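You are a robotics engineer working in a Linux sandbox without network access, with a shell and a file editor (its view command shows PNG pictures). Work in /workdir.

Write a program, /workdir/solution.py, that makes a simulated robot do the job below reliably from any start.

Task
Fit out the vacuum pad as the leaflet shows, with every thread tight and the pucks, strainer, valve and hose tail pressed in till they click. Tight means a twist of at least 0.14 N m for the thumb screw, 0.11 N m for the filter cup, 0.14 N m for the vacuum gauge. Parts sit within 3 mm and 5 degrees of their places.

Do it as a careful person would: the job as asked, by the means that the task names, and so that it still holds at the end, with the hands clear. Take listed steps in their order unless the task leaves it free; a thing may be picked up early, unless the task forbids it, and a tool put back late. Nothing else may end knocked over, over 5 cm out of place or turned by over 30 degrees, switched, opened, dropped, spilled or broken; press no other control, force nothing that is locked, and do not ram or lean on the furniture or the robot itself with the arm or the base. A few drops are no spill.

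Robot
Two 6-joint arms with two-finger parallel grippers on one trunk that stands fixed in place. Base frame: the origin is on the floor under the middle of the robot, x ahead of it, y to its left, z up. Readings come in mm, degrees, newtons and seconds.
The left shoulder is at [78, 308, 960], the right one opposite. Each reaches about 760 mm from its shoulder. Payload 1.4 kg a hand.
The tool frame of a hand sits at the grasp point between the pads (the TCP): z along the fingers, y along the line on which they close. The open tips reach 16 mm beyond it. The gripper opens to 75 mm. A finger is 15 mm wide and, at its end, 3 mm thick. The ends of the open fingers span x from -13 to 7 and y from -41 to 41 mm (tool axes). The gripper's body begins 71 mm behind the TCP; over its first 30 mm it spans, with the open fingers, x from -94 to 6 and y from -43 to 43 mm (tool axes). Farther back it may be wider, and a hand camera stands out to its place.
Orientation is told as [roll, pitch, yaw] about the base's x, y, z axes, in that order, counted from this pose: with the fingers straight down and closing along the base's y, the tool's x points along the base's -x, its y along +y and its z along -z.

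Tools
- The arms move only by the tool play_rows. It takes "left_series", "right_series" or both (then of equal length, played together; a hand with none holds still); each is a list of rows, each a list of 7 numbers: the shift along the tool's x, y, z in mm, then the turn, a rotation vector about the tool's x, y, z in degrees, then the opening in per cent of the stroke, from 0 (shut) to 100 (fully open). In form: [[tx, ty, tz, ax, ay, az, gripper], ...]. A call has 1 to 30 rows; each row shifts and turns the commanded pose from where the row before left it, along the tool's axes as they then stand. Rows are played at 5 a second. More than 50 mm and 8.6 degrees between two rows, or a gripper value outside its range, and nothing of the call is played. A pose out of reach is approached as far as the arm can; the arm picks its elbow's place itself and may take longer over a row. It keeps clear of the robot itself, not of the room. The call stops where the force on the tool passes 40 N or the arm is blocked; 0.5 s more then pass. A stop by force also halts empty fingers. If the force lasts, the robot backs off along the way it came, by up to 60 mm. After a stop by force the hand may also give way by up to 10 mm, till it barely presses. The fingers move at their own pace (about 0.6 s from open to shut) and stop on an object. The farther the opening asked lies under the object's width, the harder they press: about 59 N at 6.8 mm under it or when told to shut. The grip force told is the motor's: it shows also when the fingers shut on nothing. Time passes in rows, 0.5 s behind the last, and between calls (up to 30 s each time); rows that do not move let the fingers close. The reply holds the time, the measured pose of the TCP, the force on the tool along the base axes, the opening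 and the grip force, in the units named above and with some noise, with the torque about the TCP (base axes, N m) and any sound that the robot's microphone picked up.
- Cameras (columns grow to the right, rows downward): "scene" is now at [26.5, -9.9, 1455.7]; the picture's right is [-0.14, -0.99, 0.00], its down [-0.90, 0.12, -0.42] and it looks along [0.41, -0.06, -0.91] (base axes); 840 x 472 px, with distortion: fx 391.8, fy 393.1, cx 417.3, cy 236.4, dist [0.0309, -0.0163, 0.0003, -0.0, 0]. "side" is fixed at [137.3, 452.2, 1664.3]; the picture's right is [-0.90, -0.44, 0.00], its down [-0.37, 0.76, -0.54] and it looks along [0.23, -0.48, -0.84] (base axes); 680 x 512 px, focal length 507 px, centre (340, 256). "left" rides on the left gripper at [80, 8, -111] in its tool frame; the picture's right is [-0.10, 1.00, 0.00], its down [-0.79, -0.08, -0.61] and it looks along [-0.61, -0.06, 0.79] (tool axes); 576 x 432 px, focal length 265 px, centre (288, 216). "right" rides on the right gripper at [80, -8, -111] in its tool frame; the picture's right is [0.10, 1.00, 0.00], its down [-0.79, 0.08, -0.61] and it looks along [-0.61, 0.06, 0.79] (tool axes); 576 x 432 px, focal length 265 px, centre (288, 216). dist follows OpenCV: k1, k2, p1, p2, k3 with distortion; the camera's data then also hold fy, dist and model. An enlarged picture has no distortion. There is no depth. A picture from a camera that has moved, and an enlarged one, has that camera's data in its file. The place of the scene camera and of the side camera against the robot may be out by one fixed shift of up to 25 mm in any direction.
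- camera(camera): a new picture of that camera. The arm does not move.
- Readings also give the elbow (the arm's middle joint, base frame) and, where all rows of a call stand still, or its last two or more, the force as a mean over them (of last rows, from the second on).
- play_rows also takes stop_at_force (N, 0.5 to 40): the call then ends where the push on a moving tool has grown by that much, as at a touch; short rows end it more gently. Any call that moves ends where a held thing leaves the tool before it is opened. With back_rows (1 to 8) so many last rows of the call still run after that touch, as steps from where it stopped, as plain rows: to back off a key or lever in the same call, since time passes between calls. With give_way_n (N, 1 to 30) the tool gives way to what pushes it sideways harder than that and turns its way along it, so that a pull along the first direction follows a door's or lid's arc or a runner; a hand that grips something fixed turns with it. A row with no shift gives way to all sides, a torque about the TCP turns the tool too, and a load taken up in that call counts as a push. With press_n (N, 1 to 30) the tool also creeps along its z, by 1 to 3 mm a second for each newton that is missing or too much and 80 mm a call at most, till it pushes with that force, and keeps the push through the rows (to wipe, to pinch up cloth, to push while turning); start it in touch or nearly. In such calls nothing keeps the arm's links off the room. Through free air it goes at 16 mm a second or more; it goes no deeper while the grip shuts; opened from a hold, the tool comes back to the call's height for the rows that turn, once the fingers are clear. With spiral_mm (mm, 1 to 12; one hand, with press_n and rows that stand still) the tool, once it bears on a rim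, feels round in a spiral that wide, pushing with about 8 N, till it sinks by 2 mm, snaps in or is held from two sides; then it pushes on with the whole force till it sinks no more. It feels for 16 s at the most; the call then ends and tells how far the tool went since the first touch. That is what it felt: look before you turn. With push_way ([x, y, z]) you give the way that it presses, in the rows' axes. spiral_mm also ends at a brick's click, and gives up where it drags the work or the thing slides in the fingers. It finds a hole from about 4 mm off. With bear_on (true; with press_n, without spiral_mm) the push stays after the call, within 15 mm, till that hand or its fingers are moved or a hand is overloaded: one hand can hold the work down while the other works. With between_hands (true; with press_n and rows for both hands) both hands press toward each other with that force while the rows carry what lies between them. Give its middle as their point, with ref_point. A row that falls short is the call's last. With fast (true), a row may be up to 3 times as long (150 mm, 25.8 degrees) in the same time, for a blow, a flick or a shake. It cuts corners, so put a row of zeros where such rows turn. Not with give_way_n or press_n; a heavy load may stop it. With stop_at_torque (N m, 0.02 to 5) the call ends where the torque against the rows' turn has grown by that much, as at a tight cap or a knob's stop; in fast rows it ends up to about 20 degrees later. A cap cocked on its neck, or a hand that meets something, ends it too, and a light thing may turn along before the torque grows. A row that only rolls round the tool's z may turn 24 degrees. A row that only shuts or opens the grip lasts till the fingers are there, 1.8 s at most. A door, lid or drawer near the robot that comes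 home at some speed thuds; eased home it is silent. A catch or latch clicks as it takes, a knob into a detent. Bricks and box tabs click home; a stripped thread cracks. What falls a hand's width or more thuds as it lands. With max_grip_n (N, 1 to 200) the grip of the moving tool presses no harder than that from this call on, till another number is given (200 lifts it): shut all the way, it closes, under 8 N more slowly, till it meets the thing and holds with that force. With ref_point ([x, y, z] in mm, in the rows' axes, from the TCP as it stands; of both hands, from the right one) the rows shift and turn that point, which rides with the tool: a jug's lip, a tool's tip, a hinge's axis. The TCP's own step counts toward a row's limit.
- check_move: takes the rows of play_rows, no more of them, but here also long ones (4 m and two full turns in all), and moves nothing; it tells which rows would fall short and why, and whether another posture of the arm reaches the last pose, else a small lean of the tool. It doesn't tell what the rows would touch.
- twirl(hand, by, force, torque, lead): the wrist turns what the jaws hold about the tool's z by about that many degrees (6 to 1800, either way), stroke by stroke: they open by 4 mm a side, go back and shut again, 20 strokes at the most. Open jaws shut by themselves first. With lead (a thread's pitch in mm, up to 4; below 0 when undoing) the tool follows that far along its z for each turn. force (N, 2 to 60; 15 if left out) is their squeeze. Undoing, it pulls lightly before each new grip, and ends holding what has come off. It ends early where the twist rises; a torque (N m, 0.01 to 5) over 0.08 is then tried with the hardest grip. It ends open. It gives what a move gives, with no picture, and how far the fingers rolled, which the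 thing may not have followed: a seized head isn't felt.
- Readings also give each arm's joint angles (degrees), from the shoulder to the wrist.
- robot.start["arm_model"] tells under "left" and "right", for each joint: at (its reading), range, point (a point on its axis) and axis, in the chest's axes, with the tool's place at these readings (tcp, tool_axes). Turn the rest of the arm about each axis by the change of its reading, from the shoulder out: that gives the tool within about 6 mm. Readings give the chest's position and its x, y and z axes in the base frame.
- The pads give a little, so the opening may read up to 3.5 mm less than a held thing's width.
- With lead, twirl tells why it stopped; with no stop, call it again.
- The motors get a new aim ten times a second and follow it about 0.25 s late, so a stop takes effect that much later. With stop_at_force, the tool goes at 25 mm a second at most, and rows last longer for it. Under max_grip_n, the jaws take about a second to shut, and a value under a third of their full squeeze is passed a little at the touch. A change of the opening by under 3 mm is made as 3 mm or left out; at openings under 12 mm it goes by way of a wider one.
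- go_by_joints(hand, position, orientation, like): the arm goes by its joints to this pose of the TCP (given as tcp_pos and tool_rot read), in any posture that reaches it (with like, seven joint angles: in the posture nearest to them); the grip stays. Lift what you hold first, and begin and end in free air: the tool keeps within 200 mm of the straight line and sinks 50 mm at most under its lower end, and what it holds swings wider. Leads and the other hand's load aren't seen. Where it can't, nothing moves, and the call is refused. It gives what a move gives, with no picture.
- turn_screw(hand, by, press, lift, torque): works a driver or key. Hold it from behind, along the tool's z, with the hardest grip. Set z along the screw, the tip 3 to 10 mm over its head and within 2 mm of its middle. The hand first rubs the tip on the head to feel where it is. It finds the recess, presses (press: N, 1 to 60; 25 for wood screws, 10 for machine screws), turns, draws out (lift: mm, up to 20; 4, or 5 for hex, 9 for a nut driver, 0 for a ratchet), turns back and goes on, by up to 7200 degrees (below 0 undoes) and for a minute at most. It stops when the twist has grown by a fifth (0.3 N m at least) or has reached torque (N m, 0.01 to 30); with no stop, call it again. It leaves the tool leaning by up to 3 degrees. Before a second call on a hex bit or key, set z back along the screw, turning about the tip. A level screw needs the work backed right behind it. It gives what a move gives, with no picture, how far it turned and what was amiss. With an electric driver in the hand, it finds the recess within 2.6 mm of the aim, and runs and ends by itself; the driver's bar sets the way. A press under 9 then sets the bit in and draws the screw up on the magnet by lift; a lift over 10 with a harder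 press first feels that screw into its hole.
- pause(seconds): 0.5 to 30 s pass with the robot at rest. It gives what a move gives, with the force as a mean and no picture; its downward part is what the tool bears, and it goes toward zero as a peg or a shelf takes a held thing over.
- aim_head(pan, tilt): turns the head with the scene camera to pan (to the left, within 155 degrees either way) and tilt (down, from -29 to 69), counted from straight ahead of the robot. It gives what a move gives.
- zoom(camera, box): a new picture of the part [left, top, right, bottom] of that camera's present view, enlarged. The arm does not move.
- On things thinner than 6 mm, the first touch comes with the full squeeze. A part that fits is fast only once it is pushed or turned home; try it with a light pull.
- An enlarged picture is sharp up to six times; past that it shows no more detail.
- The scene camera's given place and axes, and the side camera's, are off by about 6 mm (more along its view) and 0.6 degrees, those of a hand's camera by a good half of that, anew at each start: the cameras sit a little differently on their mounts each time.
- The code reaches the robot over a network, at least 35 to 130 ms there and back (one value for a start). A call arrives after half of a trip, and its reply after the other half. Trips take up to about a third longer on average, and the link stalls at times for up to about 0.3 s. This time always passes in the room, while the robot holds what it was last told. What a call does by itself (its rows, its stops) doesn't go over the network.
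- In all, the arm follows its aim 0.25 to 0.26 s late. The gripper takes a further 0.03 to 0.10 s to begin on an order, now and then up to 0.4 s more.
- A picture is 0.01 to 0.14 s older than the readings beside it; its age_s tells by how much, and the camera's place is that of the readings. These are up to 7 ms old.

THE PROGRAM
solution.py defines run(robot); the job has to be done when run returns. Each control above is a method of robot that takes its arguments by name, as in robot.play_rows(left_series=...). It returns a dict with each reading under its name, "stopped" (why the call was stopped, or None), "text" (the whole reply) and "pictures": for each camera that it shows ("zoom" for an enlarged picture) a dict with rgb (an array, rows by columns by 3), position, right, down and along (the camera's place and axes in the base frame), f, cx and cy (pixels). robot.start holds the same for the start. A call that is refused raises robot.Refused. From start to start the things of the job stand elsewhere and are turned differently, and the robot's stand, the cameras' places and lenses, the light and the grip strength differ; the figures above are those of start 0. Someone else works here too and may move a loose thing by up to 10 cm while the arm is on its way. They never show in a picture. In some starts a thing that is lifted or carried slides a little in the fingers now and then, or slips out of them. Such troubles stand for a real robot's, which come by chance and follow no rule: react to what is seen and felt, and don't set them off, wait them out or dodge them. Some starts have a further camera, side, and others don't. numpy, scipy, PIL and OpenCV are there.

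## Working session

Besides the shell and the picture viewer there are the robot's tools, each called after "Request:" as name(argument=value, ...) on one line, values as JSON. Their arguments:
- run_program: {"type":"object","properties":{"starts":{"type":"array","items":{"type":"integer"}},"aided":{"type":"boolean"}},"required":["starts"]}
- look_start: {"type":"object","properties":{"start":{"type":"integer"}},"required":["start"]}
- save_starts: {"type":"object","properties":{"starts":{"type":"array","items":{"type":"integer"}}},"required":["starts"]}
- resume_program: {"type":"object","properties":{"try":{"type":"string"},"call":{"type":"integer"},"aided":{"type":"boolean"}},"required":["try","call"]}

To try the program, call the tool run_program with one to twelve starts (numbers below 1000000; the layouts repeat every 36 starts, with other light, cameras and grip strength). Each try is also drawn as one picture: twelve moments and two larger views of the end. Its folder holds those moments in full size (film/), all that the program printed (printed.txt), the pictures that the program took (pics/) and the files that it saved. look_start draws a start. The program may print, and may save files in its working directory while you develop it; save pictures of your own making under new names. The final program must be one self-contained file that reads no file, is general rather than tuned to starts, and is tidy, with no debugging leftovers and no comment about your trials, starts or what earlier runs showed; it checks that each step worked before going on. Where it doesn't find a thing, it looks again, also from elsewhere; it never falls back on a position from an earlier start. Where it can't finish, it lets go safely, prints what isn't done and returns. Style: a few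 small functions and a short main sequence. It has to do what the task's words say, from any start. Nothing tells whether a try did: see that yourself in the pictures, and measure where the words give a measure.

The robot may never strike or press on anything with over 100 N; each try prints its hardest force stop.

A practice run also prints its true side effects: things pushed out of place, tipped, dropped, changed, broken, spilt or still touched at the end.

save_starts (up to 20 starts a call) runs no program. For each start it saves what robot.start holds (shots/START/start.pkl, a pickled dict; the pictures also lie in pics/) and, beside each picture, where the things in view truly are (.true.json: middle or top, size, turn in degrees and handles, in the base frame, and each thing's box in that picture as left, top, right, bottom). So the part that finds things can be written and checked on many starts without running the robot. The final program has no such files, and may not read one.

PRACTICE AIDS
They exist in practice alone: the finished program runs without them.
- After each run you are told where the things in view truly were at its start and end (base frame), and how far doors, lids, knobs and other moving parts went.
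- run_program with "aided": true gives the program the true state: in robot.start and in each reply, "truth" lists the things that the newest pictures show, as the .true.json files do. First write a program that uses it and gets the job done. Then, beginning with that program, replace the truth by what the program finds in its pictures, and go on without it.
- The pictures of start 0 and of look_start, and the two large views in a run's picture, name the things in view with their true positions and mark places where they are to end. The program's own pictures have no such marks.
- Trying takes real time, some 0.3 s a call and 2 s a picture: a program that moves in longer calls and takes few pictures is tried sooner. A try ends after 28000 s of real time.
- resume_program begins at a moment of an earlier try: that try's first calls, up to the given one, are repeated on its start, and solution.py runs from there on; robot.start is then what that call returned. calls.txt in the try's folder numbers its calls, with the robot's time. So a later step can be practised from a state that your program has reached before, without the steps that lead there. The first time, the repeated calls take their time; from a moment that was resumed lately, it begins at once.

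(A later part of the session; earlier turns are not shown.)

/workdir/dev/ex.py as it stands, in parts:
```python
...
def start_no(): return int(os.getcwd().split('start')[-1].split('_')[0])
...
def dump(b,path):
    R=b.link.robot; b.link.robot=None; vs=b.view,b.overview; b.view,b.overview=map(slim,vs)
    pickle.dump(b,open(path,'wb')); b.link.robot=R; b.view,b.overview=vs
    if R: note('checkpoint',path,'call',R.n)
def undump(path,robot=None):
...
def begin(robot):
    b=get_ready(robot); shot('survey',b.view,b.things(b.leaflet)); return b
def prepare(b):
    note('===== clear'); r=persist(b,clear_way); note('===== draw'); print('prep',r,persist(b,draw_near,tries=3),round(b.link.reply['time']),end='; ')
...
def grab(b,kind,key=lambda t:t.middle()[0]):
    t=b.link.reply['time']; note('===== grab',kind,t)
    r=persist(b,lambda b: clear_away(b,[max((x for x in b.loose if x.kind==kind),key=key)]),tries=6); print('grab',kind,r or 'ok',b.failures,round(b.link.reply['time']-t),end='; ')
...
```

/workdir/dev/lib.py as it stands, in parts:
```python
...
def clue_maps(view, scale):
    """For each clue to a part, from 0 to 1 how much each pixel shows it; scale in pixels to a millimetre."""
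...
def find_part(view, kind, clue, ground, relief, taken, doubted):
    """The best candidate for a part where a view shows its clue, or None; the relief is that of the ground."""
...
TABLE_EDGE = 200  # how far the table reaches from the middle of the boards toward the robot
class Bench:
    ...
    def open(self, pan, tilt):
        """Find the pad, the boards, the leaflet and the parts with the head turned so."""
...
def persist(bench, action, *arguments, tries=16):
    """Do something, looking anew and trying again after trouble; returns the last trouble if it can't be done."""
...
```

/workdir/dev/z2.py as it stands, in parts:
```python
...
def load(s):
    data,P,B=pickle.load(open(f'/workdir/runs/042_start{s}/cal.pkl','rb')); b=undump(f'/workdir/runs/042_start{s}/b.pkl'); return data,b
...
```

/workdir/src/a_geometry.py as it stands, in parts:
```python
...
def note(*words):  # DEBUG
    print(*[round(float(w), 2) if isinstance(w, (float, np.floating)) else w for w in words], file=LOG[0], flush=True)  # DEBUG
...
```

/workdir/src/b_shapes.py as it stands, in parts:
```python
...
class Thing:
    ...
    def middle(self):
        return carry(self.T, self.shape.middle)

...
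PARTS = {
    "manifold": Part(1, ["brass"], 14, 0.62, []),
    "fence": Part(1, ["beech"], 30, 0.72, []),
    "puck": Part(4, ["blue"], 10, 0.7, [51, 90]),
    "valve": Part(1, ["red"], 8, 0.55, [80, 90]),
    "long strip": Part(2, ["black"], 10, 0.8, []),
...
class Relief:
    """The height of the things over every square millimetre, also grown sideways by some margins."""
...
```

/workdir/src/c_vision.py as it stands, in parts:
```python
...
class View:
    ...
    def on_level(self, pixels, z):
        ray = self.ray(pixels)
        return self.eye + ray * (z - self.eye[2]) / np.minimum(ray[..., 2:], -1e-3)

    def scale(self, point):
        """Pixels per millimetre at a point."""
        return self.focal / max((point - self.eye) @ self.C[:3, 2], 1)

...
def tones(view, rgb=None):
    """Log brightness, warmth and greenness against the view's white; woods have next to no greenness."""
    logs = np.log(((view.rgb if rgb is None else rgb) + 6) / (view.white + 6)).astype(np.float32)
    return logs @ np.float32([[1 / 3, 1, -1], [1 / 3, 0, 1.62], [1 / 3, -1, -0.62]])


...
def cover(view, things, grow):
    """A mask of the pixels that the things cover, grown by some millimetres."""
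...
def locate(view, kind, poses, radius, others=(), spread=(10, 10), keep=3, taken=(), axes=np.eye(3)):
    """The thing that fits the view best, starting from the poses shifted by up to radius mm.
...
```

View /workdir/runs/071_start38/film.png

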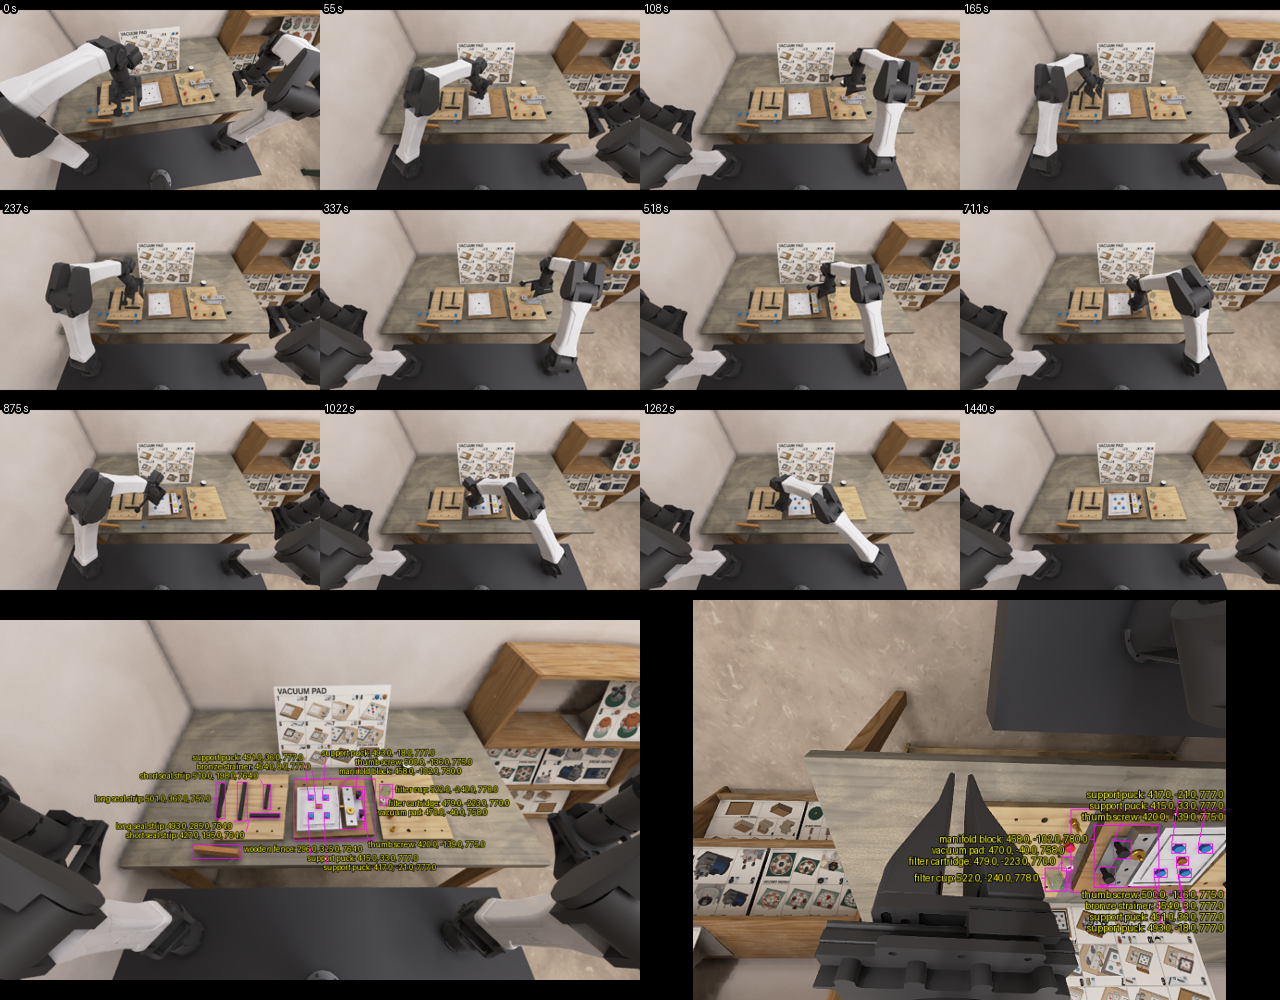

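View /workdir/runs/071_start41/film.png

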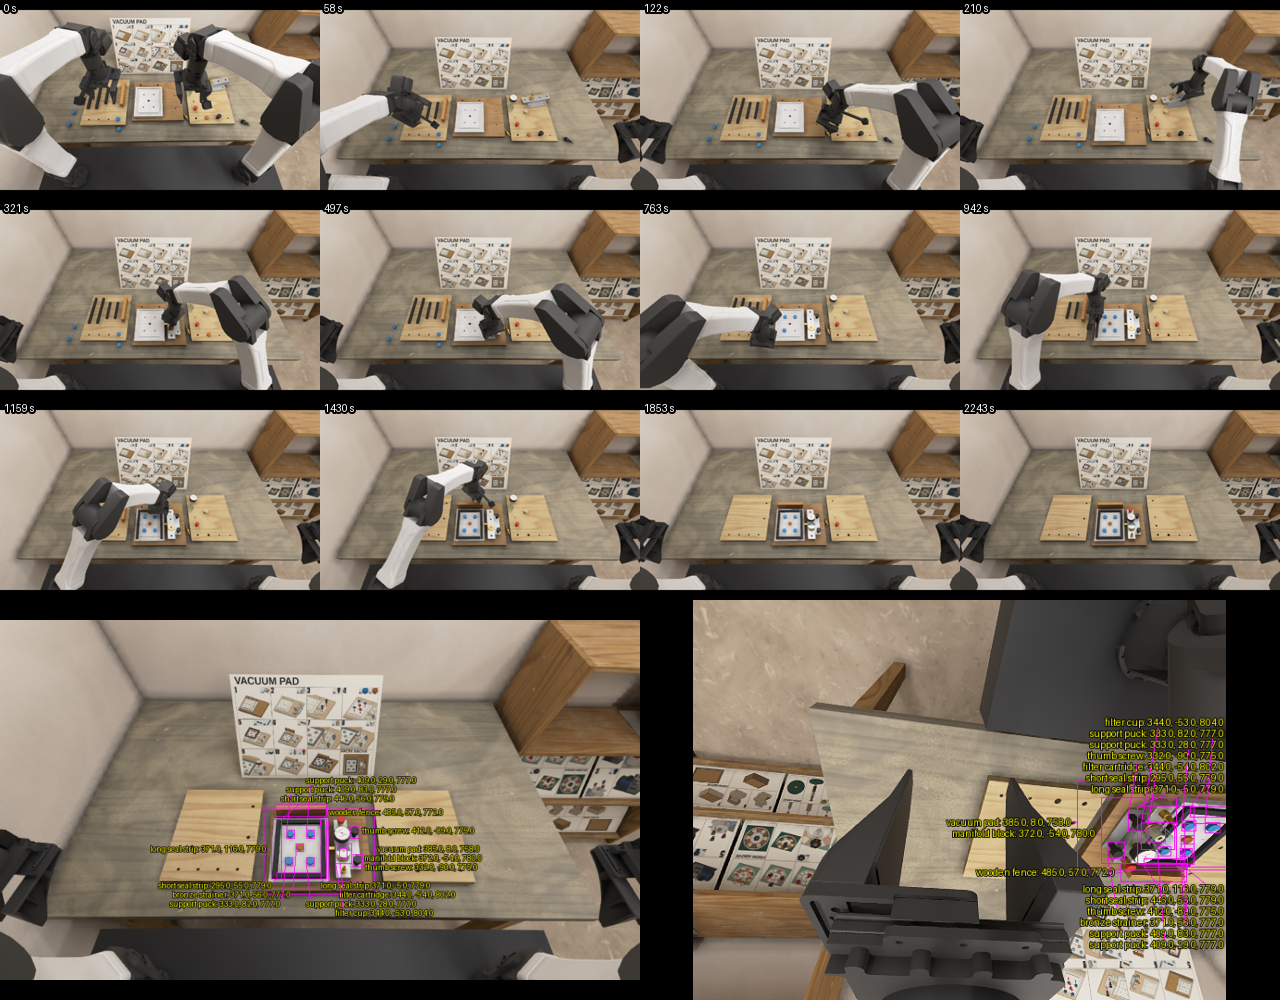

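```bash
cd /workdir; cat > solution.py <<'E'
import sys; sys.path.insert(0,'/workdir/dev')
from ex import *
@safe
def run(robot):
    b=begin(robot); dump(b,'/workdir/dev/ck/e%d.pkl'%start_no())
    if start_no()==38:
        note('===== clear'); persist(b,clear_way,tries=6)
    else:
        prepare(b); grab(b,'hose tail')
E
sed -n '/^def search/,$p' src/c_vision.py | head -5; cat src/c_vision.py
```

```text
def search(view, thing, others, radius, angle=6):
    """A large thing located again, though it may be far out in place and in attitude."""
    found = locate(view, thing.kind, scatter(thing, view, angle, radius / 2, 60), radius, others, keep=6)
    for _ in range(2):
        again = locate(view, thing.kind, scatter(found, view, 3, 14, 24), 18, others, keep=4)
# ---------------------------------------------------------------- fitting shapes to pictures

class View:
    """An undistorted picture with the pose and the lens of its camera."""

    def __init__(self, rgb, C, focal, centre, white=np.ones(3)):
        self.rgb, self.C, self.focal, self.centre, self.white = rgb, C, focal, centre, white
        self.eye, self.size = C[:3, 3], np.array(rgb.shape[1::-1])

    def project(self, points):
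        local = (points - self.eye) @ self.C[:3, :3]
        return local[..., :2] / np.maximum(local[..., 2:], 1) * self.focal + self.centre

    def ray(self, pixels):
        flat = (pixels - self.centre) / self.focal
        return np.concatenate([flat, np.ones_like(flat[..., :1])], -1) @ self.C[:3, :3].T

    def on_level(self, pixels, z):
        ray = self.ray(pixels)
        return self.eye + ray * (z - self.eye[2]) / np.minimum(ray[..., 2:], -1e-3)

    def scale(self, point):
        """Pixels per millimetre at a point."""
        return self.focal / max((point - self.eye) @ self.C[:3, 2], 1)

    def inside(self, pixels, rim=2):
        return ((pixels >= rim) & (pixels <= self.size - 1 - rim)).all(-1)

    def sample(self, pixels, image=None):
        grid = pixels.reshape(len(pixels), -1, 2).astype(np.float32)
        image = self.rgb if image is None else image
        values = cv2.remap(image, grid, None, cv2.INTER_LINEAR, borderMode=cv2.BORDER_REPLICATE)
        return values.reshape(pixels.shape[:-1] + image.shape[2:])

    def edges(self, thing, others=(), rims=False):
        """The visible edge samples of a thing: indices, points, pixels and outward normals in the picture."""
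        index = thing.outline(self.eye, others, rims)
        points, axes = carry(thing.T, thing.shape.points[index]), thing.T[:3, :3].T
        pixels = self.project(points)
        along = self.project(points + 0.1 * thing.shape.tangent[index] @ axes) - pixels
        outward = self.project(points + 0.1 * thing.shape.outward[index] @ axes) - pixels
        normals = unit(along[:, ::-1] * [1, -1])
        normals *= np.where((normals * outward).sum(1) < 0, -1, 1)[:, None]
        weights = thing.shape.length[index] * norm(along, axis=1) / (0.1 * self.scale(thing.middle()))
        return index, points, pixels, normals, weights


def view_of(picture, C=None):
    if C is None:
        axes = np.column_stack([picture["right"], picture["down"], picture["along"]])
        C = pose(picture["position"], Rotation.from_matrix(axes).as_matrix())
    rgb = cv2.GaussianBlur(picture["rgb"].astype(np.float32), (0, 0), 0.7)
    return View(rgb, C, picture["f"], np.array([picture["cx"], picture["cy"]]) - 0.5)


def nearest_edges(view, pixels, normals, reach):
    """Along each normal, the offset in pixels and the strength of the likeliest edge."""
    pitch = max(0.5, reach / 12)
    offsets = np.arange(-np.ceil(reach / pitch) - 3, np.ceil(reach / pitch) + 3.5) * pitch
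    line, across = pixels[:, None] + normals[:, None] * offsets[:, None], normals[:, None, ::-1] * [1, -1]
    profile = np.mean([view.sample(line + k * max(1, pitch) * across) for k in (-2, -1, 0, 1, 2)], 0)
    strength = norm(np.diff(np.log(profile + 25), axis=1), axis=2) / min(pitch, 1)
    slope = norm(np.diff((profile / 255) ** 2.2, axis=1), axis=2)
    offsets = (offsets[1:] + offsets[:-1]) / 2
    peak = (slope >= np.roll(slope, 1, 1)) & (slope >= np.roll(slope, -1, 1)) & (abs(offsets) <= reach)
    score = peak * np.sqrt(strength) * np.exp(-(offsets / reach) ** 2)
    rows, best = np.arange(len(pixels)), np.clip(score.argmax(1), 1, len(offsets) - 2)
    before, top, after = (slope[rows, best + k] for k in (-1, 0, 1))
    fine = np.clip(0.5 * (before - after) / np.minimum(before - 2 * top + after, -1e-9), -1, 1)
    return offsets[best] + fine * pitch, strength[rows, best] * (score[rows, best] > 0)


def dark_peak(view, pixel):
    """The middle of the tip of a dark shape that points upward near a pixel."""
    grid = pixel + np.mgrid[-24:24:0.2, -24:24:0.2].T
    grey = view.sample(grid).mean(2)
    dark = grid[grey <= (grey.min() + np.median(grey[:50])) / 2]
    return dark[dark[:, 1] < dark[:, 1].min() + 5].mean(0)


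def edge_equations(view, thing, others, reach):
    """Rows (d pixel / d step of the thing about its middle), offsets and weights of its edges; reach in mm."""
    _, points, pixels, normals, lengths = view.edges(thing, others)
    seen = view.inside(pixels)
    points, pixels, normals, lengths = points[seen], pixels[seen], normals[seen], lengths[seen]
    if not len(points):
        return np.zeros((0, 6)), np.zeros(0), np.zeros(0)
    scale = view.scale(thing.middle())
    offsets, strength = nearest_edges(view, pixels, normals, max(1.5, reach * scale))
    shift = np.stack([((view.project(points + 0.01 * e) - pixels) * normals).sum(1) * 100 for e in (X, Y, Z)], 1)
    rows = np.hstack([shift, np.radians(np.cross(points - thing.middle(), shift))])
    return rows / scale, offsets / scale, np.clip(strength / 0.08, 0, 1) ** 2 * lengths


def fit(thing, view, others, spread, axes=np.eye(3)):
    """Pull the thing's pose onto the edges in the view; spread says how far (mm, degrees) it may be out on the axes.

    A seventh unknown is the amount by which blur makes its outline swell."""
    scaled = block_diag(axes, axes, 1) / np.append(np.repeat(spread, 6 // len(spread)), 0.2)
    prior, total = scaled @ scaled.T, np.zeros(7)
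    for reach in 2.5, 1.5, 1, 0.6, 0.5:
        rows, offsets, weights = edge_equations(view, thing, others, reach)
        rows, change = np.column_stack([rows, np.ones(len(rows))]), np.zeros(7)
        for _ in range(6):
            agree = 1 / (1 + ((offsets - rows @ change) / (reach / 3)) ** 2)
            weighted = rows.T * (weights * agree ** 2 / max(reach / 2, 0.4) ** 2 / 5)
            change = np.linalg.solve(weighted @ rows + prior, weighted @ offsets - prior @ total)
        total[:6] += change[:6]
        thing.T = pose(change[:3]) @ about(thing.middle(), turn(change[3:6])) @ thing.T


def tones(view, rgb=None):
    """Log brightness, warmth and greenness against the view's white; woods have next to no greenness."""
    logs = np.log(((view.rgb if rgb is None else rgb) + 6) / (view.white + 6)).astype(np.float32)
    return logs @ np.float32([[1 / 3, 1, -1], [1 / 3, 0, 1.62], [1 / 3, -1, -0.62]])


COLOURS = {  # ranges of brightness, warmth and greenness
    "metal": [(-0.6, 0.5), (-0.06, 0.08), (-0.04, 0.04)], "steel": [(-0.9, 0.5), (-0.1, 0.25), (-0.05, 0.06)],
    "wood": [(-1.4, -0.2), (0.45, 0.72), (-0.08, 0.05)], "pine": [(-1.0, 0.1), (0.3, 0.5), (-0.01, 0.14)],
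    "beech": [(-1.8, -0.1), (0.72, 1.08), (-0.08, 0.05)], "bronze": [(-1.9, -0.3), (1.08, 2), (-0.15, 0.1)],
    "brass": [(-1.8, 0.2), (0.6, 2.2), (0.18, 0.9)], "cream": [(-0.7, 0.6), (0, 0.5), (0, 0.16)],
    "black": [(-3.5, -1.25), (-0.15, 0.42), (-0.08, 0.08)], "dark": [(-3.5, -1.0), (-0.2, 0.3), (-0.1, 0.1)],
    "blue": [(-2.2, 0), (-2.5, -0.65), (0.1, 1.2)], "red": [(-2.2, 0), (0.5, 2.5), (-2.5, -0.5)],
    "clear": [(-2, 0.3), (-0.2, 0.55), (0.02, 0.3)], "paper": [(-0.45, 0.5), (-0.05, 0.15), (-0.04, 0.06)],
}


def likeness(tone, material, close=False):
    """From 0 to 1, how much the tones look like the material; from close by, gloss and shade tell more."""
    low, high = np.array(COLOURS[material], np.float32).T
    slack = np.float32([0.4, 0.18, 0.025 + (high - low)[2] / 10] if close else [0.2, 0.06, 0.02])
    return np.exp(-(tone - tone.clip(low, high)) ** 2 @ slack ** -2)


def patch(view, point, half, pitch):
    """A square view about the point, half mm to each side and with pitch mm to a pixel; from close by it is level."""
    size, sight = 2 * int(half / pitch) + 1, point - view.eye
    axis = -Z if norm(sight) < 2 * half else unit(sight)
    C = about(view.eye, swing(view.C[:3, 2], axis)) @ view.C
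    small = View(np.zeros((size, size, 3)), C, sight @ axis / pitch, np.zeros(2), view.white)
    small.centre = size // 2 - small.project(point)
    pixels = view.project(small.eye + sight @ axis * small.ray(np.mgrid[:size, :size].T))
    spots = 0.3 * pitch * view.focal / norm(sight) * np.array([[1, 1], [1, -1], [-1, 1], [-1, -1]])
    small.rgb = np.mean([view.sample(pixels + spot) for spot in spots], 0)
    return small, view.inside(pixels)


def cover(view, things, grow):
    """A mask of the pixels that the things cover, grown by some millimetres."""
    mask = np.zeros(view.rgb.shape[:2], np.uint8)
    for thing in things:
        for _, corners in thing.shape.pieces:
            line = cv2.convexHull(np.rint(view.project(carry(thing.T, corners))).astype(np.int32))
            cv2.fillConvexPoly(mask, line, 1)
            cv2.polylines(mask, [line], True, 1, int(2 * grow * view.scale(thing.middle())) + 1)
    return mask > 0


class Matcher:
    """Scores poses of a shape near a point by the edges and colours that a view shows along its outline."""

    def __init__(self, view, shape, point, radius, taken=()):
        pitch = max(shape.radius / 150, radius / 40, 0.5)
        self.view, valid = patch(view, point, 1.3 * shape.radius + radius + 15, pitch)
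        self.span, self.materials = int(radius / pitch), sorted(set(shape.material))
        inset = max(2, 0.5 + np.clip(3 / view.scale(point), 0, 1.2) / pitch)
        logs = cv2.GaussianBlur(np.log(self.view.rgb + 25), (0, 0), 0.7)
        slope_u, slope_v = cv2.Sobel(logs, -1, 1, 0) / 8, cv2.Sobel(logs, -1, 0, 1) / 8
        steep, square = np.sqrt((slope_u ** 2 + slope_v ** 2).sum(2)) + 1e-6, np.ones((3, 3))
        crest = (steep / cv2.dilate(steep, square)) ** 4 * (1 - np.exp(-(steep / 0.03) ** 2))
        tone, free = tones(self.view), ~cover(self.view, taken, 0)
        alike = [likeness(tone, material, norm(point - view.eye) < 400) * free for material in self.materials]
        self.answers = np.zeros((len(alike), 16) + valid.shape, np.float32)
        for k, way in enumerate(turn(Z, np.arange(16) * 22.5)[:, :2, 0].astype(np.float32)):
            edge = crest * (((way[0] * slope_u + way[1] * slope_v) ** 2).sum(2) / steep ** 2) ** 3
            edge = cv2.GaussianBlur(cv2.dilate(edge, square), (0, 0), 0.8)
            for m, colour in enumerate(alike):
                within = np.roll(colour, np.rint(inset * way[::-1]).astype(int), (0, 1))
                self.answers[m, k] = np.where(valid, (0.2 + 0.8 * within) * (0.25 + 0.75 * edge) - 0.45, 0)

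    def slide(self, thing, others, span):
        """Shift the thing to its best place across the view; sets its score and, from 0 to 1, its quality."""
        index, _, pixels, normals, weights = self.view.edges(thing, others, True)
        windows = np.lib.stride_tricks.sliding_window_view(self.answers, (2 * span + 1,) * 2, (2, 3))
        u, v = np.clip(np.rint(pixels).astype(int) - span, 0, windows.shape[2] - 1).T
        way = np.rint(np.arctan2(normals[:, 1], normals[:, 0]) / np.pi * 8).astype(int) % 16
        material = np.searchsorted(self.materials, thing.shape.material[index])
        scores = np.tensordot(weights.astype(np.float32), windows[material, way, v, u], 1)
        middle, eye = thing.middle(), self.view.eye
        ray = self.view.ray(self.view.project(middle) + np.unravel_index(scores.argmax(), scores.shape)[::-1] - span)
        steep = self.view.C[2, 2] < -0.5
        thing.T = pose(eye + ray * ((middle - eye)[2] / ray[2] if steep else norm(middle - eye) / norm(ray)) - middle) @ thing.T
        thing.score, thing.shown = scores.max(), weights.sum()
        thing.quality = 0.45 + thing.score / max(thing.shown, 1)
        return thing


def locate(view, kind, poses, radius, others=(), spread=(10, 10), keep=3, taken=(), axes=np.eye(3)):
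    """The thing that fits the view best, starting from the poses shifted by up to radius mm.

    The others may hide it, and the pixels of the things that are taken do not count for it."""
    things = [Thing(kind, T) for T in poses]
    matcher = Matcher(view, things[0].shape, np.mean([thing.middle() for thing in things], 0), radius, taken)
    for span in matcher.span, matcher.span // 4:
        things = sorted((matcher.slide(thing, others, span) for thing in things), key=lambda thing: -thing.score)[:4 * keep]
    for thing in things[:keep]:
        fit(thing, view, others, spread, axes)
        matcher.slide(thing, others, 0)
    return max(things[:keep], key=lambda thing: thing.score)


def scatter(thing, view, angles, depth, count):
    """Poses around the thing's own: turned by up to the angles about x, y, z and moved along the line of sight."""
    spread = np.vstack([np.zeros(4), (np.arange(1, count)[:, None] * np.sqrt([2, 3, 5, 7])) % 1 * 2 - 1])
    middle = thing.middle()
    return pose(middle + spread[:, 3:] * depth * unit(middle - view.eye)) @ turn(spread[:, :3] * angles) @ pose(-middle) @ thing.T


def refine(view, thing, others=(), radius=6, angles=(2, 2, 2), depth=3, spread=(5, 5)):
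    """A thing located again near its present pose."""
    return locate(view, thing.kind, scatter(thing, view, angles, depth, 16), radius, others, spread)


def search(view, thing, others, radius, angle=6):
    """A large thing located again, though it may be far out in place and in attitude."""
    found = locate(view, thing.kind, scatter(thing, view, angle, radius / 2, 60), radius, others, keep=6)
    for _ in range(2):
        again = locate(view, thing.kind, scatter(found, view, 3, 14, 24), 18, others, keep=4)
        found = max(found, again, key=lambda thing: thing.quality)
    return found
```

Request:
run_program(starts=[38,41], aided=true)

```text
start 38: the program ran to its end; ended at 108 s after 84 calls; force stops 0; side effects: none; picture: runs/072_start38/film.png
truly, at the start (base frame, mm): vacuum pad middle [471.0, -39.0, 758.0], turned -87.0 degrees; long seal strip middle [501.0, 367.0, 757.0], turned 104.0 degrees; long seal strip middle [493.0, 285.0, 764.0], turned 93.0 degrees; short seal strip middle [427.0, 195.0, 764.0], turned -1.0 degrees; short seal strip middle [510.0, 198.0, 764.0], turned -90.0 degrees; wooden fence middle [296.0, 325.0, 764.0], turned 83.0 degrees; manifold block middle [501.0, -380.0, 778.0], turned -180.0 degrees; filter cartridge middle [479.0, -223.0, 770.0], turned 38.0 degrees; thumb screw middle [370.0, -350.0, 767.0], turned -90.0 degrees; thumb screw middle [397.0, -480.0, 748.0], turned -106.0 degrees; bronze strainer middle [370.0, -295.0, 758.0], turned -90.0 degrees; support puck middle [383.0, 358.0, 757.0], turned 120.0 degrees; support puck middle [389.0, 417.0, 748.0], turned -27.0 degrees; support puck middle [328.0, 168.0, 748.0], turned -97.0 degrees; support puck middle [370.0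, 165.0, 757.0], turned -90.0 degrees; filter cup middle [522.0, -240.0, 778.0], turned -90.0 degrees
truly, at the end (base frame, mm): vacuum pad middle [471.0, -39.0, 758.0], turned -87.0 degrees; long seal strip middle [501.0, 367.0, 757.0], turned 104.0 degrees; long seal strip middle [493.0, 285.0, 764.0], turned 93.0 degrees; short seal strip middle [427.0, 195.0, 764.0], turned -1.0 degrees; short seal strip middle [510.0, 198.0, 764.0], turned -90.0 degrees; wooden fence middle [296.0, 325.0, 764.0], turned 83.0 degrees; manifold block middle [501.0, -380.0, 778.0], turned -180.0 degrees; filter cartridge middle [479.0, -223.0, 770.0], turned 38.0 degrees; thumb screw middle [370.0, -350.0, 767.0], turned -90.0 degrees; thumb screw middle [397.0, -480.0, 748.0], turned -106.0 degrees; bronze strainer middle [370.0, -295.0, 758.0], turned -90.0 degrees; support puck middle [383.0, 358.0, 757.0], turned 120.0 degrees; support puck middle [389.0, 417.0, 748.0], turned -27.0 degrees; support puck middle [328.0, 168.0, 748.0], turned -97.0 degrees; support puck middle [370.0, 165.0, 757.0], turned -90.0 degrees; filter cup middle [522.0, -240.0, 778.0], turned -90.0 degrees
cpu 27

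start 41: the program ran to its end; ended at 272 s after 224 calls; force stops 0; side effects: none; picture: runs/072_start41/film.png
truly, at the start (base frame, mm): vacuum pad middle [430.0, 10.0, 758.0], turned -90.0 degrees; long seal strip middle [460.0, 380.0, 764.0], turned -90.0 degrees; long seal strip middle [460.0, 336.0, 764.0], turned -90.0 degrees; short seal strip middle [460.0, 292.0, 764.0], turned -90.0 degrees; short seal strip middle [460.0, 248.0, 764.0], turned -90.0 degrees; wooden fence middle [460.0, 200.0, 770.0], turned 0.0 degrees; manifold block middle [532.0, -321.0, 778.0], turned -169.0 degrees; filter cartridge middle [447.0, -249.0, 770.0], turned 173.0 degrees; thumb screw middle [320.0, -300.0, 767.0], turned -90.0 degrees; thumb screw middle [294.0, -446.0, 748.0], turned -73.0 degrees; bronze strainer middle [320.0, -245.0, 758.0], turned -90.0 degrees; support puck middle [300.0, 462.0, 748.0], turned -35.0 degrees; support puck middle [366.0, 456.0, 748.0], turned -148.0 degrees; support puck middle [270.0, 206.0, 748.0], turned 148.0 degrees; support puck middle [320.0, 215.0, 757.0], turned -90.0 degrees; filter cup middle [466.0, -163.0, 778.0], turned -81.0 degrees
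truly, at the end (base frame, mm): vacuum pad middle [384.0, 9.0, 758.0], turned -89.0 degrees; long seal strip middle [460.0, 380.0, 764.0], turned -90.0 degrees; long seal strip middle [460.0, 336.0, 764.0], turned -90.0 degrees; short seal strip middle [460.0, 292.0, 764.0], turned -90.0 degrees; short seal strip middle [460.0, 248.0, 764.0], turned -90.0 degrees; wooden fence middle [460.0, 200.0, 770.0], turned 0.0 degrees; manifold block middle [532.0, -321.0, 778.0], turned -169.0 degrees; filter cartridge middle [447.0, -249.0, 770.0], turned 173.0 degrees; thumb screw middle [320.0, -300.0, 767.0], turned -90.0 degrees; thumb screw middle [294.0, -446.0, 748.0], turned -73.0 degrees; bronze strainer middle [320.0, -245.0, 758.0], turned -90.0 degrees; support puck middle [300.0, 462.0, 748.0], turned -35.0 degrees; support puck middle [366.0, 456.0, 748.0], turned -148.0 degrees; support puck middle [270.0, 206.0, 748.0], turned 148.0 degrees; support puck middle [320.0, 215.0, 757.0], turned -90.0 degrees; filter cup middle [466.0, -163.0, 778.0], turned -81.0 degrees
Trying again, as the hose tail had to be shoved
prep None None 203; Trying again, as the hose tail had to be shoved
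grab hose tail ok 1 69; cpu 50
```

```bash
cd /workdir; cp dev/final_071.py solution.py; grep -E "found|calibrated" runs/072_start38/log.txt | cut -c1-120; echo; grep -vE "settle|work|held" runs/072_start41/log.txt | cut -c1-150 | head -90; ls runs/072_start38/sh runs/072_start41/sh
```

```text
found manifold 0.81 [ 530.1 -385.2   38. ] 0.04
found fence 0.87 [324.2 321.2  23.5] 0.08
found puck 0.81 [356.2 163.8   8.2] 0.3
found puck 0.85 [416.8 412.7   8.4] 0.11
found puck 0.82 [415.9 358.9   8.5] 0.08
found puck 0.85 [397.9 160.5  17.5] 0.21
found valve 0.8 [ 445.7 -243.    31.4] 0.9
found long strip 0.88 [521.3 281.   24.4] 0.56
found long strip 0.7 [518.8 361.7   6. ] 1.69
found short strip 0.9 [455.5 190.8  24.2] 1.04
found short strip 0.87 [538.3 193.8  24.5] 0.89
found gauge 0.62 [ 676.7 -349.2   20.5] 1.03
found screw 0.78 [ 425.8 -485.1    8.3] 77.28
found screw 0.77 [ 398.  -354.3   28.8] 0.35
found strainer 0.88 [ 398.7 -300.    18. ] 0.17
found hose tail 0.71 [ 398.3 -244.8   28.5] 1.04
found cartridge 0.76 [ 507.6 -227.6   30.1] 0.91
found cup 0.74 [ 550.3 -244.5   38.3] 0.11
calibrated left [37.   4.2  4.9  1.   1.8  0.9  0.8  1.1  4.7  2.1  2. ] 11 [-1.   3.1  5.7  0.   0.2  0.1] [-0.  -0.1 -
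calibrated right [27.3  9.7  2.8  2.1  1.7  0.5  2.   1.6  4.8  4.   1.2] 10 [-0.  -3.   1.2 -0.1 -0.2 -0.1] [ 0.1  0.2 

found manifold 0.79 [ 521.6 -331.9   38. ] 0.41
found fence 0.86 [443.7 186.9  40.6] 1.39
found puck 0.81 [260.2 196.3   8.3] 0.14
found puck 0.83 [290.3 452.9   8.6] 0.11
found puck 0.85 [356.7 446.3   8.5] 0.18
found puck 0.86 [310.  205.1  17.5] 0.27
found valve 0.82 [ 357.4 -198.7   31.2] 0.82
found long strip 0.89 [450.8 370.3  24.3] 0.67
found long strip 0.88 [450.7 326.2  24.2] 0.75
found short strip 0.86 [450.4 282.   24.6] 0.96
found short strip 0.87 [450.5 238.   24.5] 1.06
found gauge 0.59 [ 521.4 -201.2   26.9] 0.93
found screw 0.72 [ 308.7 -309.5   28.9] 0.21
found screw 0.6 [ 282.4 -455.7    8.4] 77.23
found strainer 0.91 [ 309.4 -255.1   18.1] 0.19
found hose tail 0.64 [ 323.7 -150.1    7.4] 90.59
found cartridge 0.76 [ 436.5 -259.3   29.8] 1.38
found cup 0.67 [ 455.4 -173.3   38.3] 0.44
anchor left [-2.5 -0.6  2.3  0.  -0.1 -0.1]
calibrated left [13.6  7.4  0.7  2.3  4.2 17.9 18.1 11.5  5.4  1.   2.3] 8 [-0.6  3.4 -2.  -0.1 -0.  -0.1] [-0.1 -0.1 -0.   0. ]
calibrated left [19.8  5.4  1.7  1.6  2.7  1.8  1.8  0.7  2.7  2.8  1.3] 10 [-0.4  3.2 -1.9 -0.1 -0.1  0.1] [-0.1 -0.   0.1  0.1]
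calibrated right [26.3  2.9  4.9  2.5  3.6  1.3  1.9  1.6  0.7  1.8  2. ] 9 [-1.1 -3.  -4.2 -0.2  0.1  0. ] [ 0.2  0.2 -0.2  0. ]
   #1 survey
===== clear
anchor right [-1.1 -2.2  3.2  0.  -0.   0. ]
 rest/free 0.6 0.6 88.72 [0.  0.1 0.1]
   #2 inspect
 seen hose tail 0.6 5.78 [ -1.5   6.7 -10.1] 89.94
awkward None 56.11 [56.2]
shove hose tail right 56.11 [19.3 -5.2  0. ] tilt 11.29
  gone 7.0 [ 4.1 -1.1  1.8] [-1.5, -0.8, 0.7]
  gone 17.0 [11.  -2.8  2.8] [-2.2, 0.8, 1.5]
  gone 27.0 [24.3 -4.2  1.8] [-2.1, 0.5, 1.9]
TROUBLE the hose tail had to be shoved 170.2
found hose tail 0.61 [ 337.  -157.     7.2] 90.41
   #3 survey
===== draw
drag 46.03 7.5 [-45.5  -3.    0.5]
   #4 survey
===== grab hose tail 203.0
 rest/free 0.66 0.69 87.45 [-0.7  3.9 -7.6]
   #5 inspect
 seen hose tail 0.66 4.77 [-2.5  1.3 -0.9] 91.46
awkward None 27.35 [55.]
shove hose tail right 27.35 [-38.6  10.4   0. ] tilt 8.71
  gone 7.0 [-6.   2.  -1.4] [0.9, 0.1, 0.2]
  gone 17.0 [-16.9   5.2  -1.5] [2.2, 0.3, -0.8]
  gone 27.0 [-25.6   8.   -1.4] [1.5, 0.5, -1.2]
  gone 37.0 [-36.6  10.6  -0.9] [0.1, 1.5, -1.0]
  gone 47.0 [-44.8  12.   -2. ] [1.3, 0.5, -0.6]
TROUBLE the hose tail had to be shoved 228.1
found hose tail 0.67 [ 296.9 -155.     7.3] 90.33
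   #6 survey
anchor left [-2.3 -1.6  3.1  0.1 -0.2 -0.1]
 rest/free 0.74 0.74 93.42 [ 0.  -0.5 -0.8]
   #7 inspect
 seen hose tail 0.74 6.46 [-1.1 -2.5  0.2] 90.01
take hose tail left 65.25 12.91 tilt 30.0 43.5 59.5
   #8 hover
 seen hose tail 0.59 5.64 [ 0.9 -1.8  0. ] 89.98
 grip 41.6 [-0.8 -0.4 -0.9  0.  -0.1 -0.1]
 lifted 7.81 [-0.3, 0.5, -1.2]
set down 52.34 [341.7 283.2 773.3] tilt 0.07 90.0
runs/072_start38/sh:
001_survey.jpg

runs/072_start41/sh:
001_survey.jpg
002_inspect.jpg
002_inspect.pkl
003_survey.jpg
004_survey.jpg
005_inspect.jpg
005_inspect.pkl
006_survey.jpg
007_inspect.jpg
007_inspect.pkl
008_hover.jpg
008_hover.pkl
```

```bash
cd /workdir; python3 - <<'E'
import cv2
a=cv2.imread('runs/072_start38/sh/001_survey.jpg'); print(a.shape); h,w=a.shape[:2]
cv2.imwrite('pics/m.png',cv2.resize(a,(1600,int(1600*h/w)),interpolation=cv2.INTER_AREA))
E
ls runs/072_start38/pics | grep png | tr '\n' ' '
```

```text
(922, 2312, 3)
000_left.png 000_right.png 000_scene.png 000_side.png 004_scene.png 005_zoom.png 006_zoom.png 007_zoom.png 008_zoom.png 009_zoom.png 010_zoom.png 011_zoom.png 012_zoom.png 013_zoom.png 014_zoom.png 018_left.png 022_left.png 025_left.png 029_left.png 033_left.png 036_left.png 040_left.png 043_left.png 047_left.png 050_left.png 054_left.png 060_right.png 064_right.png 067_right.png 071_right.png 075_right.png 078_right.png 082_right.png 085_right.png 089_right.png 092_right.png 096_right.png 
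```

View /workdir/pics/m.png

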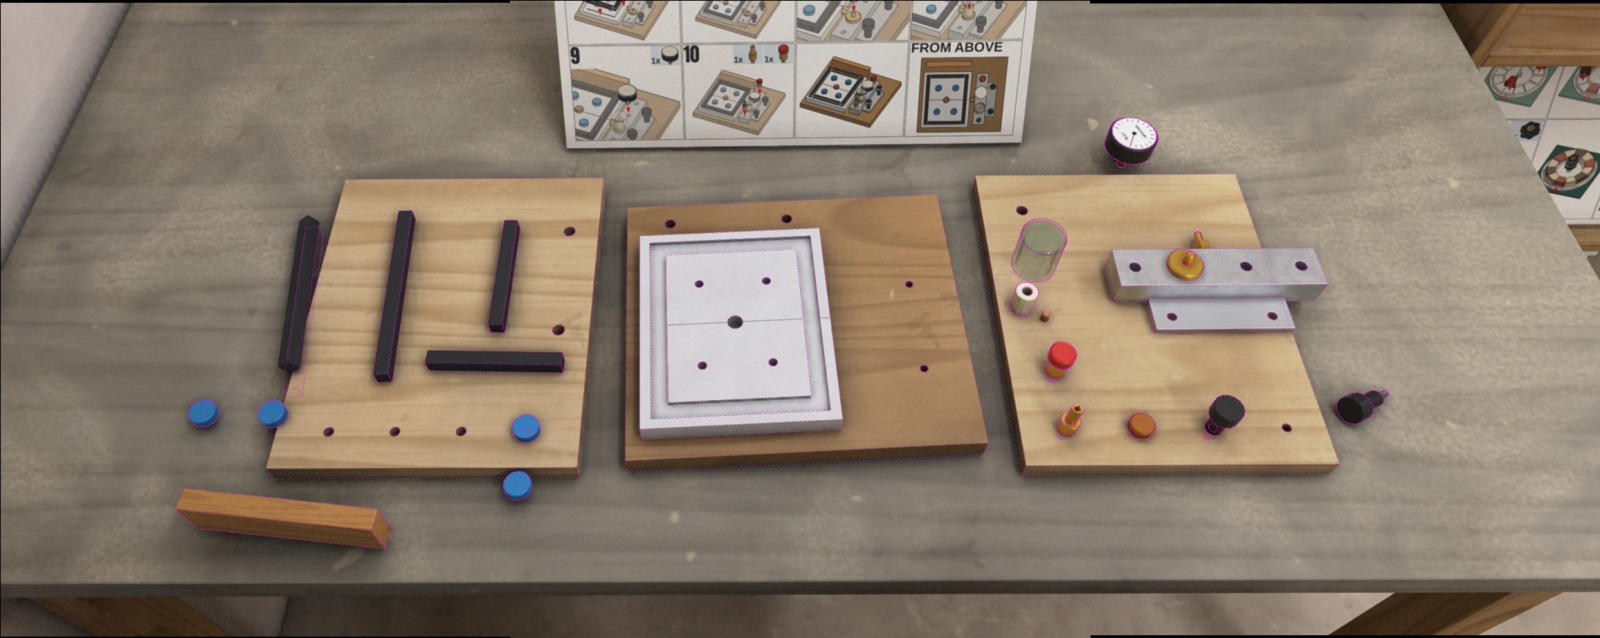

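```bash
cd /workdir/dev; sed -n '/^class Thing/,/^def /p' ../src/b_shapes.py | head -50; ls ck | tr '\n' ' '; cat > ph1.py <<'E'
from ex import *
import sys,glob
def maps_of(b,view):
    ground=[b.pad,*b.boards]; relief=Relief(ground+b.fitted,b.table)
    points=view.on_level(np.mgrid[:view.size[0],:view.size[1]].T,b.table+5)-b.centre
    free=(points[...,0]>5-TABLE_EDGE)&(points[...,0]<330)&(abs(points[...,1])<560)
    free&=~cover(view,[b.leaflet],5)&(cv2.erode(view.rgb.max(2),np.ones((9,9)))>0)
    maps=clue_maps(view,view.scale(view.on_level(view.size/2,b.table))); maps['whiter']*=~cover(view,[Thing('plate',b.pad.T)],2)
    return ground,relief,free,maps
out=[]
for f in sys.argv[2:]:
    b=undump('ck/%s.pkl'%f); view=b.view
    if b.fitted: continue
    ground,relief,free,maps=maps_of(b,view); tone=tones(view)
    for kind in ('long strip','short strip','gauge','cartridge','cup','screw','hose tail','fence'):
        part=PARTS[kind]; raw=sum(maps[n] for n in part.clues)
        ph=find_part(view,kind,raw*(free&~cover(view,b.loose,2)),ground,relief,b.loose,[])
        row=[]
        for t,true in [(t,1) for t in b.loose if t.kind==kind]+[(ph,0)]*(ph is not None):
            m=cover(view,[t],0); q=locate(view,kind,t.T[None],3,ground,(2,2),1).quality if true else t.quality
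            out.append((f,kind,true,q,raw[m].mean(),np.median(tone[m][:,0]),t.middle()-b.pad.T[:3,3]))
pickle.dump(out,open('ph1_%s.pkl'%sys.argv[1],'wb'))
E
export OMP_NUM_THREADS=1; (timeout 560 python3 ph1.py a e38 e41 b0 b2 b4 b6 b8 b10 b12 b14 b16 b18 b20 b22 > ph_a.txt 2>&1 &) ; timeout 560 python3 ph1.py b b1 b3 b5 b7 b9 b11 b13 b15 b17 b19 b21 b23; sleep 20; cat ph_a.txt; ls ph1_*
```

```text
class Thing:
    def __init__(self, kind, T, shape=None):
        self.kind, self.T, self.shape = kind, T, shape or SHAPES[kind]
        self.score = self.quality = self.shown = 0  # how well it matched a picture, and how much of its outline showed
        self.threaded = False  # whether it has been turned into a thread

    def middle(self):
        return carry(self.T, self.shape.middle)

    def holds(self, point, margin):
        """Whether a point lies within a margin of the box around the thing."""
        return (abs(carry(inv(self.T), point) - self.shape.middle) < np.ptp(self.shape.corners, axis=0) / 2 + margin).all()

    def hides(self, points, eye):
        back = inv(self.T)
        return self.shape.blocks(carry(back, points), carry(back, eye))

    def outline(self, eye, others=(), rims=False):
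        """Indices of the edge samples that show from the eye, with or without the soft rims of round faces."""
        shape, own_eye = self.shape, carry(inv(self.T), eye)
        a, b = (((own_eye - shape.points) * face).sum(1) > 0 for face in (shape.face_a, shape.face_b))
        index = np.flatnonzero((a != b) | (a & b & shape.drawn) | (rims & shape.rim & (a & b | (shape.material == "clear"))))
        index = index[~shape.blocks(shape.points[index], own_eye)]
        for other in others:
            index = index[~other.hides(carry(self.T, shape.points[index]), eye)]
        return index


PUCK_HOLES = list(itertools.product((38, -38), (27, -27)))
BOARD = box("pine", (-140, 140), (-115, 115), (0, 18))
PLATE = box("metal", (-89.3, 89.3), (-74.7, 74.7), (-17, 0))
SIDEWAYS = pose([0, 0, 8.5]) @ turn(X, -90)
SHAPES = {
    "pad": Shape([PLATE, box("wood", (-106, 134), (-183, 87), (-37, -17))],
                 [frame("metal", 81.6, 66.6, 0, -1), frame("metal", 68.4, 53.4, 0, 1), hole("metal", 0, 0, 0, 6)]
                 + [hole("metal", x, y, 0, 3.3) for x, y in PUCK_HOLES]
                 + [hole("wood", 114, y, -17, 4.5) for y in (-50, 50)]
                 + [hole("wood", x, -145, -17, 3) for x in (-40, 40)], spacing=3),
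    "plate": Shape([PLATE], spacing=8),
    "left board": Shape([BOARD], [hole("pine", -110, y, 18, 3.6) for y in (75, 25, -25, -75)]
                        + [hole("pine", x, -90, 18, 4.6) for x in (-20, 80)], spacing=4),
    "right board": Shape([BOARD, drum("beech", 3.5, 18, 29, at=pose([-11, 81, 0]), sides=8)],
                         [hole("pine", -110, y, 18, r) for y, r in ((80, 4.6), (25, 6.2), (-30, 3.3), (-85, 3.3))]
                         + [hole("pine", x, 80, 18, 4.6) for x in (-60, 100)], spacing=4),
    "leaflet": Shape([("paper", carry(turn(Y, 29), box("paper", (0, 2), (-217, 217), (0, 302))[1])),
                      box("paper", (15, 190), (-217, 217), (0, 3))], spacing=8),
    "manifold": Shape([box("metal", (-82, 82), (-18, 18), (0, 24)), box("metal", (-55, 55), (-48, -18), (0, 6)),
                       drum("brass", 14, 24, 30, 0.8, at=pose(-28 * X)), drum("brass", 3.5, 30, 41, 0.8, at=pose(-28 * X)),
                       drum("brass", 7, 18, 34, at=SIDEWAYS, sides=6), drum("brass", 2.5, 34, 46, 0.6, at=SIDEWAYS)],
                      [hole("metal", x, 0, 24, 4.6) for x in (-67, 22, 66.5)] + [hole("metal", x, -36, 6, 3.8) for x in (-40, 40)],
b0.pkl b1.pkl b10.pkl b11.pkl b12.pkl b13.pkl b14.pkl b15.pkl b16.pkl b17.pkl b18.pkl b19.pkl b2.pkl b20.pkl b21.pkl b22.pkl b23.pkl b3.pkl b4.pkl b5.pkl b6.pkl b7.pkl b8.pkl b9.pkl c4.pkl d0.pkl d1.pkl d10.pkl d11.pkl d12.pkl d13.pkl d14.pkl d15.pkl d2.pkl d3.pkl d4.pkl d5.pkl d6.pkl d7.pkl d8.pkl d9.pkl e38.pkl e41.pkl e8.pkl hr.pkl p0.pkl p1.pkl p10.pkl p11.pkl p12.pkl p13.pkl p14.pkl p15.pkl p16.pkl p17.pkl p18.pkl p19.pkl p2.pkl p20.pkl p21.pkl p22.pkl p23.pkl p3.pkl p4.pkl p5.pkl p6.pkl p7.pkl p8.pkl p9.pkl s8.pkl s8m.pkl s8p.pkl s8s.pkl s8t.pkl t1.pkl t10.pkl t16.pkl t2.pkl t22.pkl t23.pkl t3.pkl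 t4.pkl t6.pkl t9.pkl tips.pkl tour1.pkl tour10.pkl tour16.pkl tour2.pkl tour22.pkl tour23.pkl tour3.pkl tour4.pkl tour6.pkl tour9.pkl wide4.pkl wide8.pkl ph1_b.pkl
```

```bash
cd /workdir/dev; sleep 45; ls ph1_*; cat > ph2.py <<'E'
import pickle,numpy as np
np.set_printoptions(precision=2,suppress=True,linewidth=200)
R=pickle.load(open('ph1_a.pkl','rb'))+pickle.load(open('ph1_b.pkl','rb'))
for kind in dict.fromkeys(r[1] for r in R):
    for true in 1,0:
        A=np.array([r[3:6] for r in R if r[1]==kind and r[2]==true])
        if len(A): print(kind,true,len(A),'q',np.percentile(A[:,0],[0,10,50,90,100]),'fill',np.percentile(A[:,1],[0,10,50,90,100]),'bright',np.percentile(A[:,2],[0,50,100]))
    for w in 0,0.15,0.3,0.5:
        m=[min(r[3]+w*r[4] for r in R if r[1]==kind and r[2] and r[0]==f)-max([r[3]+w*r[4] for r in R if r[1]==kind and not r[2] and r[0]==f],default=0) for f in {r[0] for r in R if r[1]==kind and r[2]}]
        print('    w',w,np.sort(m)[:6])
print([(r[0],np.round(r[3:6],2),r[6].round()) for r in R if r[0]=='e38' and r[1]=='long strip'])
E
python3 ph2.py
```

```text
ph1_a.pkl
ph1_b.pkl
long strip 1 4 q [0.7  0.75 0.88 0.89 0.89] fill [0.77 0.82 0.96 0.97 0.97] bright [-1.43 -1.37 -1.35]
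long strip 0 26 q [0.68 0.85 0.87 0.91 0.93] fill [0.34 0.92 0.96 0.99 1.  ] bright [-1.44 -1.33 -1.05]
    w 0 [-0.13  0.19]
    w 0.15 [-0.07  0.29]
    w 0.3 [-0.02  0.38]
    w 0.5 [0.06 0.5 ]
short strip 1 4 q [0.86 0.86 0.87 0.89 0.9 ] fill [0.94 0.95 0.96 0.96 0.96] bright [-1.37 -1.34 -1.33]
short strip 0 26 q [0.49 0.8  0.85 0.89 0.91] fill [0.39 0.93 0.96 0.99 1.  ] bright [-1.57 -1.35 -1.06]
    w 0 [0.08 0.37]
    w 0.15 [0.17 0.45]
    w 0.3 [0.26 0.54]
    w 0.5 [0.37 0.65]
gauge 1 2 q [0.59 0.59 0.6  0.61 0.62] fill [0.85 0.85 0.87 0.88 0.88] bright [-0.21 -0.13 -0.05]
gauge 0 26 q [0.2  0.53 0.58 0.61 0.63] fill [0.18 0.8  0.87 0.91 0.92] bright [-0.99 -0.11 -0.01]
    w 0 [0.26 0.39]
    w 0.15 [0.34 0.5 ]
    w 0.3 [0.42 0.6 ]
    w 0.5 [0.53 0.74]
cartridge 1 2 q [0.75 0.75 0.75 0.76 0.76] fill [0.27 0.27 0.29 0.3  0.3 ] bright [-0.56 -0.55 -0.53]
cartridge 0 25 q [0.45 0.49 0.58 0.75 0.77] fill [0.   0.01 0.31 0.91 0.95] bright [-3.63 -0.35  0.11]
    w 0 [0.31 0.75]
    w 0.15 [0.3  0.79]
    w 0.3 [0.29 0.84]
    w 0.5 [0.27 0.9 ]
cup 1 2 q [0.67 0.68 0.71 0.74 0.75] fill [0.62 0.64 0.69 0.74 0.76] bright [-0.53 -0.51 -0.49]
cup 0 26 q [0.43 0.62 0.7  0.73 0.75] fill [0.18 0.3  0.61 0.79 0.82] bright [-0.96 -0.49 -0.42]
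    w 0 [0.2  0.32]
    w 0.15 [0.27 0.4 ]
    w 0.3 [0.33 0.48]
    w 0.5 [0.42 0.59]
screw 1 4 q [0.59 0.63 0.74 0.78 0.79] fill [0.77 0.79 0.83 0.88 0.89] bright [-1.5  -1.38 -1.23]
screw 0 26 q [0.37 0.42 0.7  0.76 0.79] fill [0.19 0.62 0.79 0.88 0.94] bright [-1.69 -1.33 -0.42]
    w 0 [0.22 0.36]
    w 0.15 [0.32 0.43]
    w 0.3 [0.42 0.5 ]
    w 0.5 [0.55 0.6 ]
hose tail 1 2 q [0.64 0.65 0.68 0.7  0.71] fill [0.73 0.74 0.75 0.76 0.76] bright [-1.11 -1.03 -0.96]
hose tail 0 24 q [0.52 0.58 0.69 0.74 0.74] fill [0.47 0.73 0.77 0.82 0.87] bright [-1.17 -0.97 -0.71]
    w 0 [0.64 0.71]
    w 0.15 [0.75 0.83]
    w 0.3 [0.86 0.94]
    w 0.5 [1.01 1.09]
fence 1 2 q [0.86 0.86 0.86 0.86 0.86] fill [0.94 0.94 0.95 0.96 0.96] bright [-0.73 -0.63 -0.53]
fence 0 26 q [0.31 0.8  0.85 0.87 0.88] fill [0.1  0.89 0.96 0.97 0.98] bright [-0.88 -0.54 -0.48]
    w 0 [0.51 0.56]
    w 0.15 [0.64 0.68]
    w 0.3 [0.77 0.8 ]
    w 0.5 [0.94 0.97]
[('e38', array([ 0.88,  0.97, -1.36]), array([ 39., 277., -13.])), ('e38', array([ 0.7 ,  0.77, -1.43]), array([ 36., 358., -31.])), ('e38', array([ 0.84,  0.38, -1.05]), array([-26.,  86., -31.]))]
```

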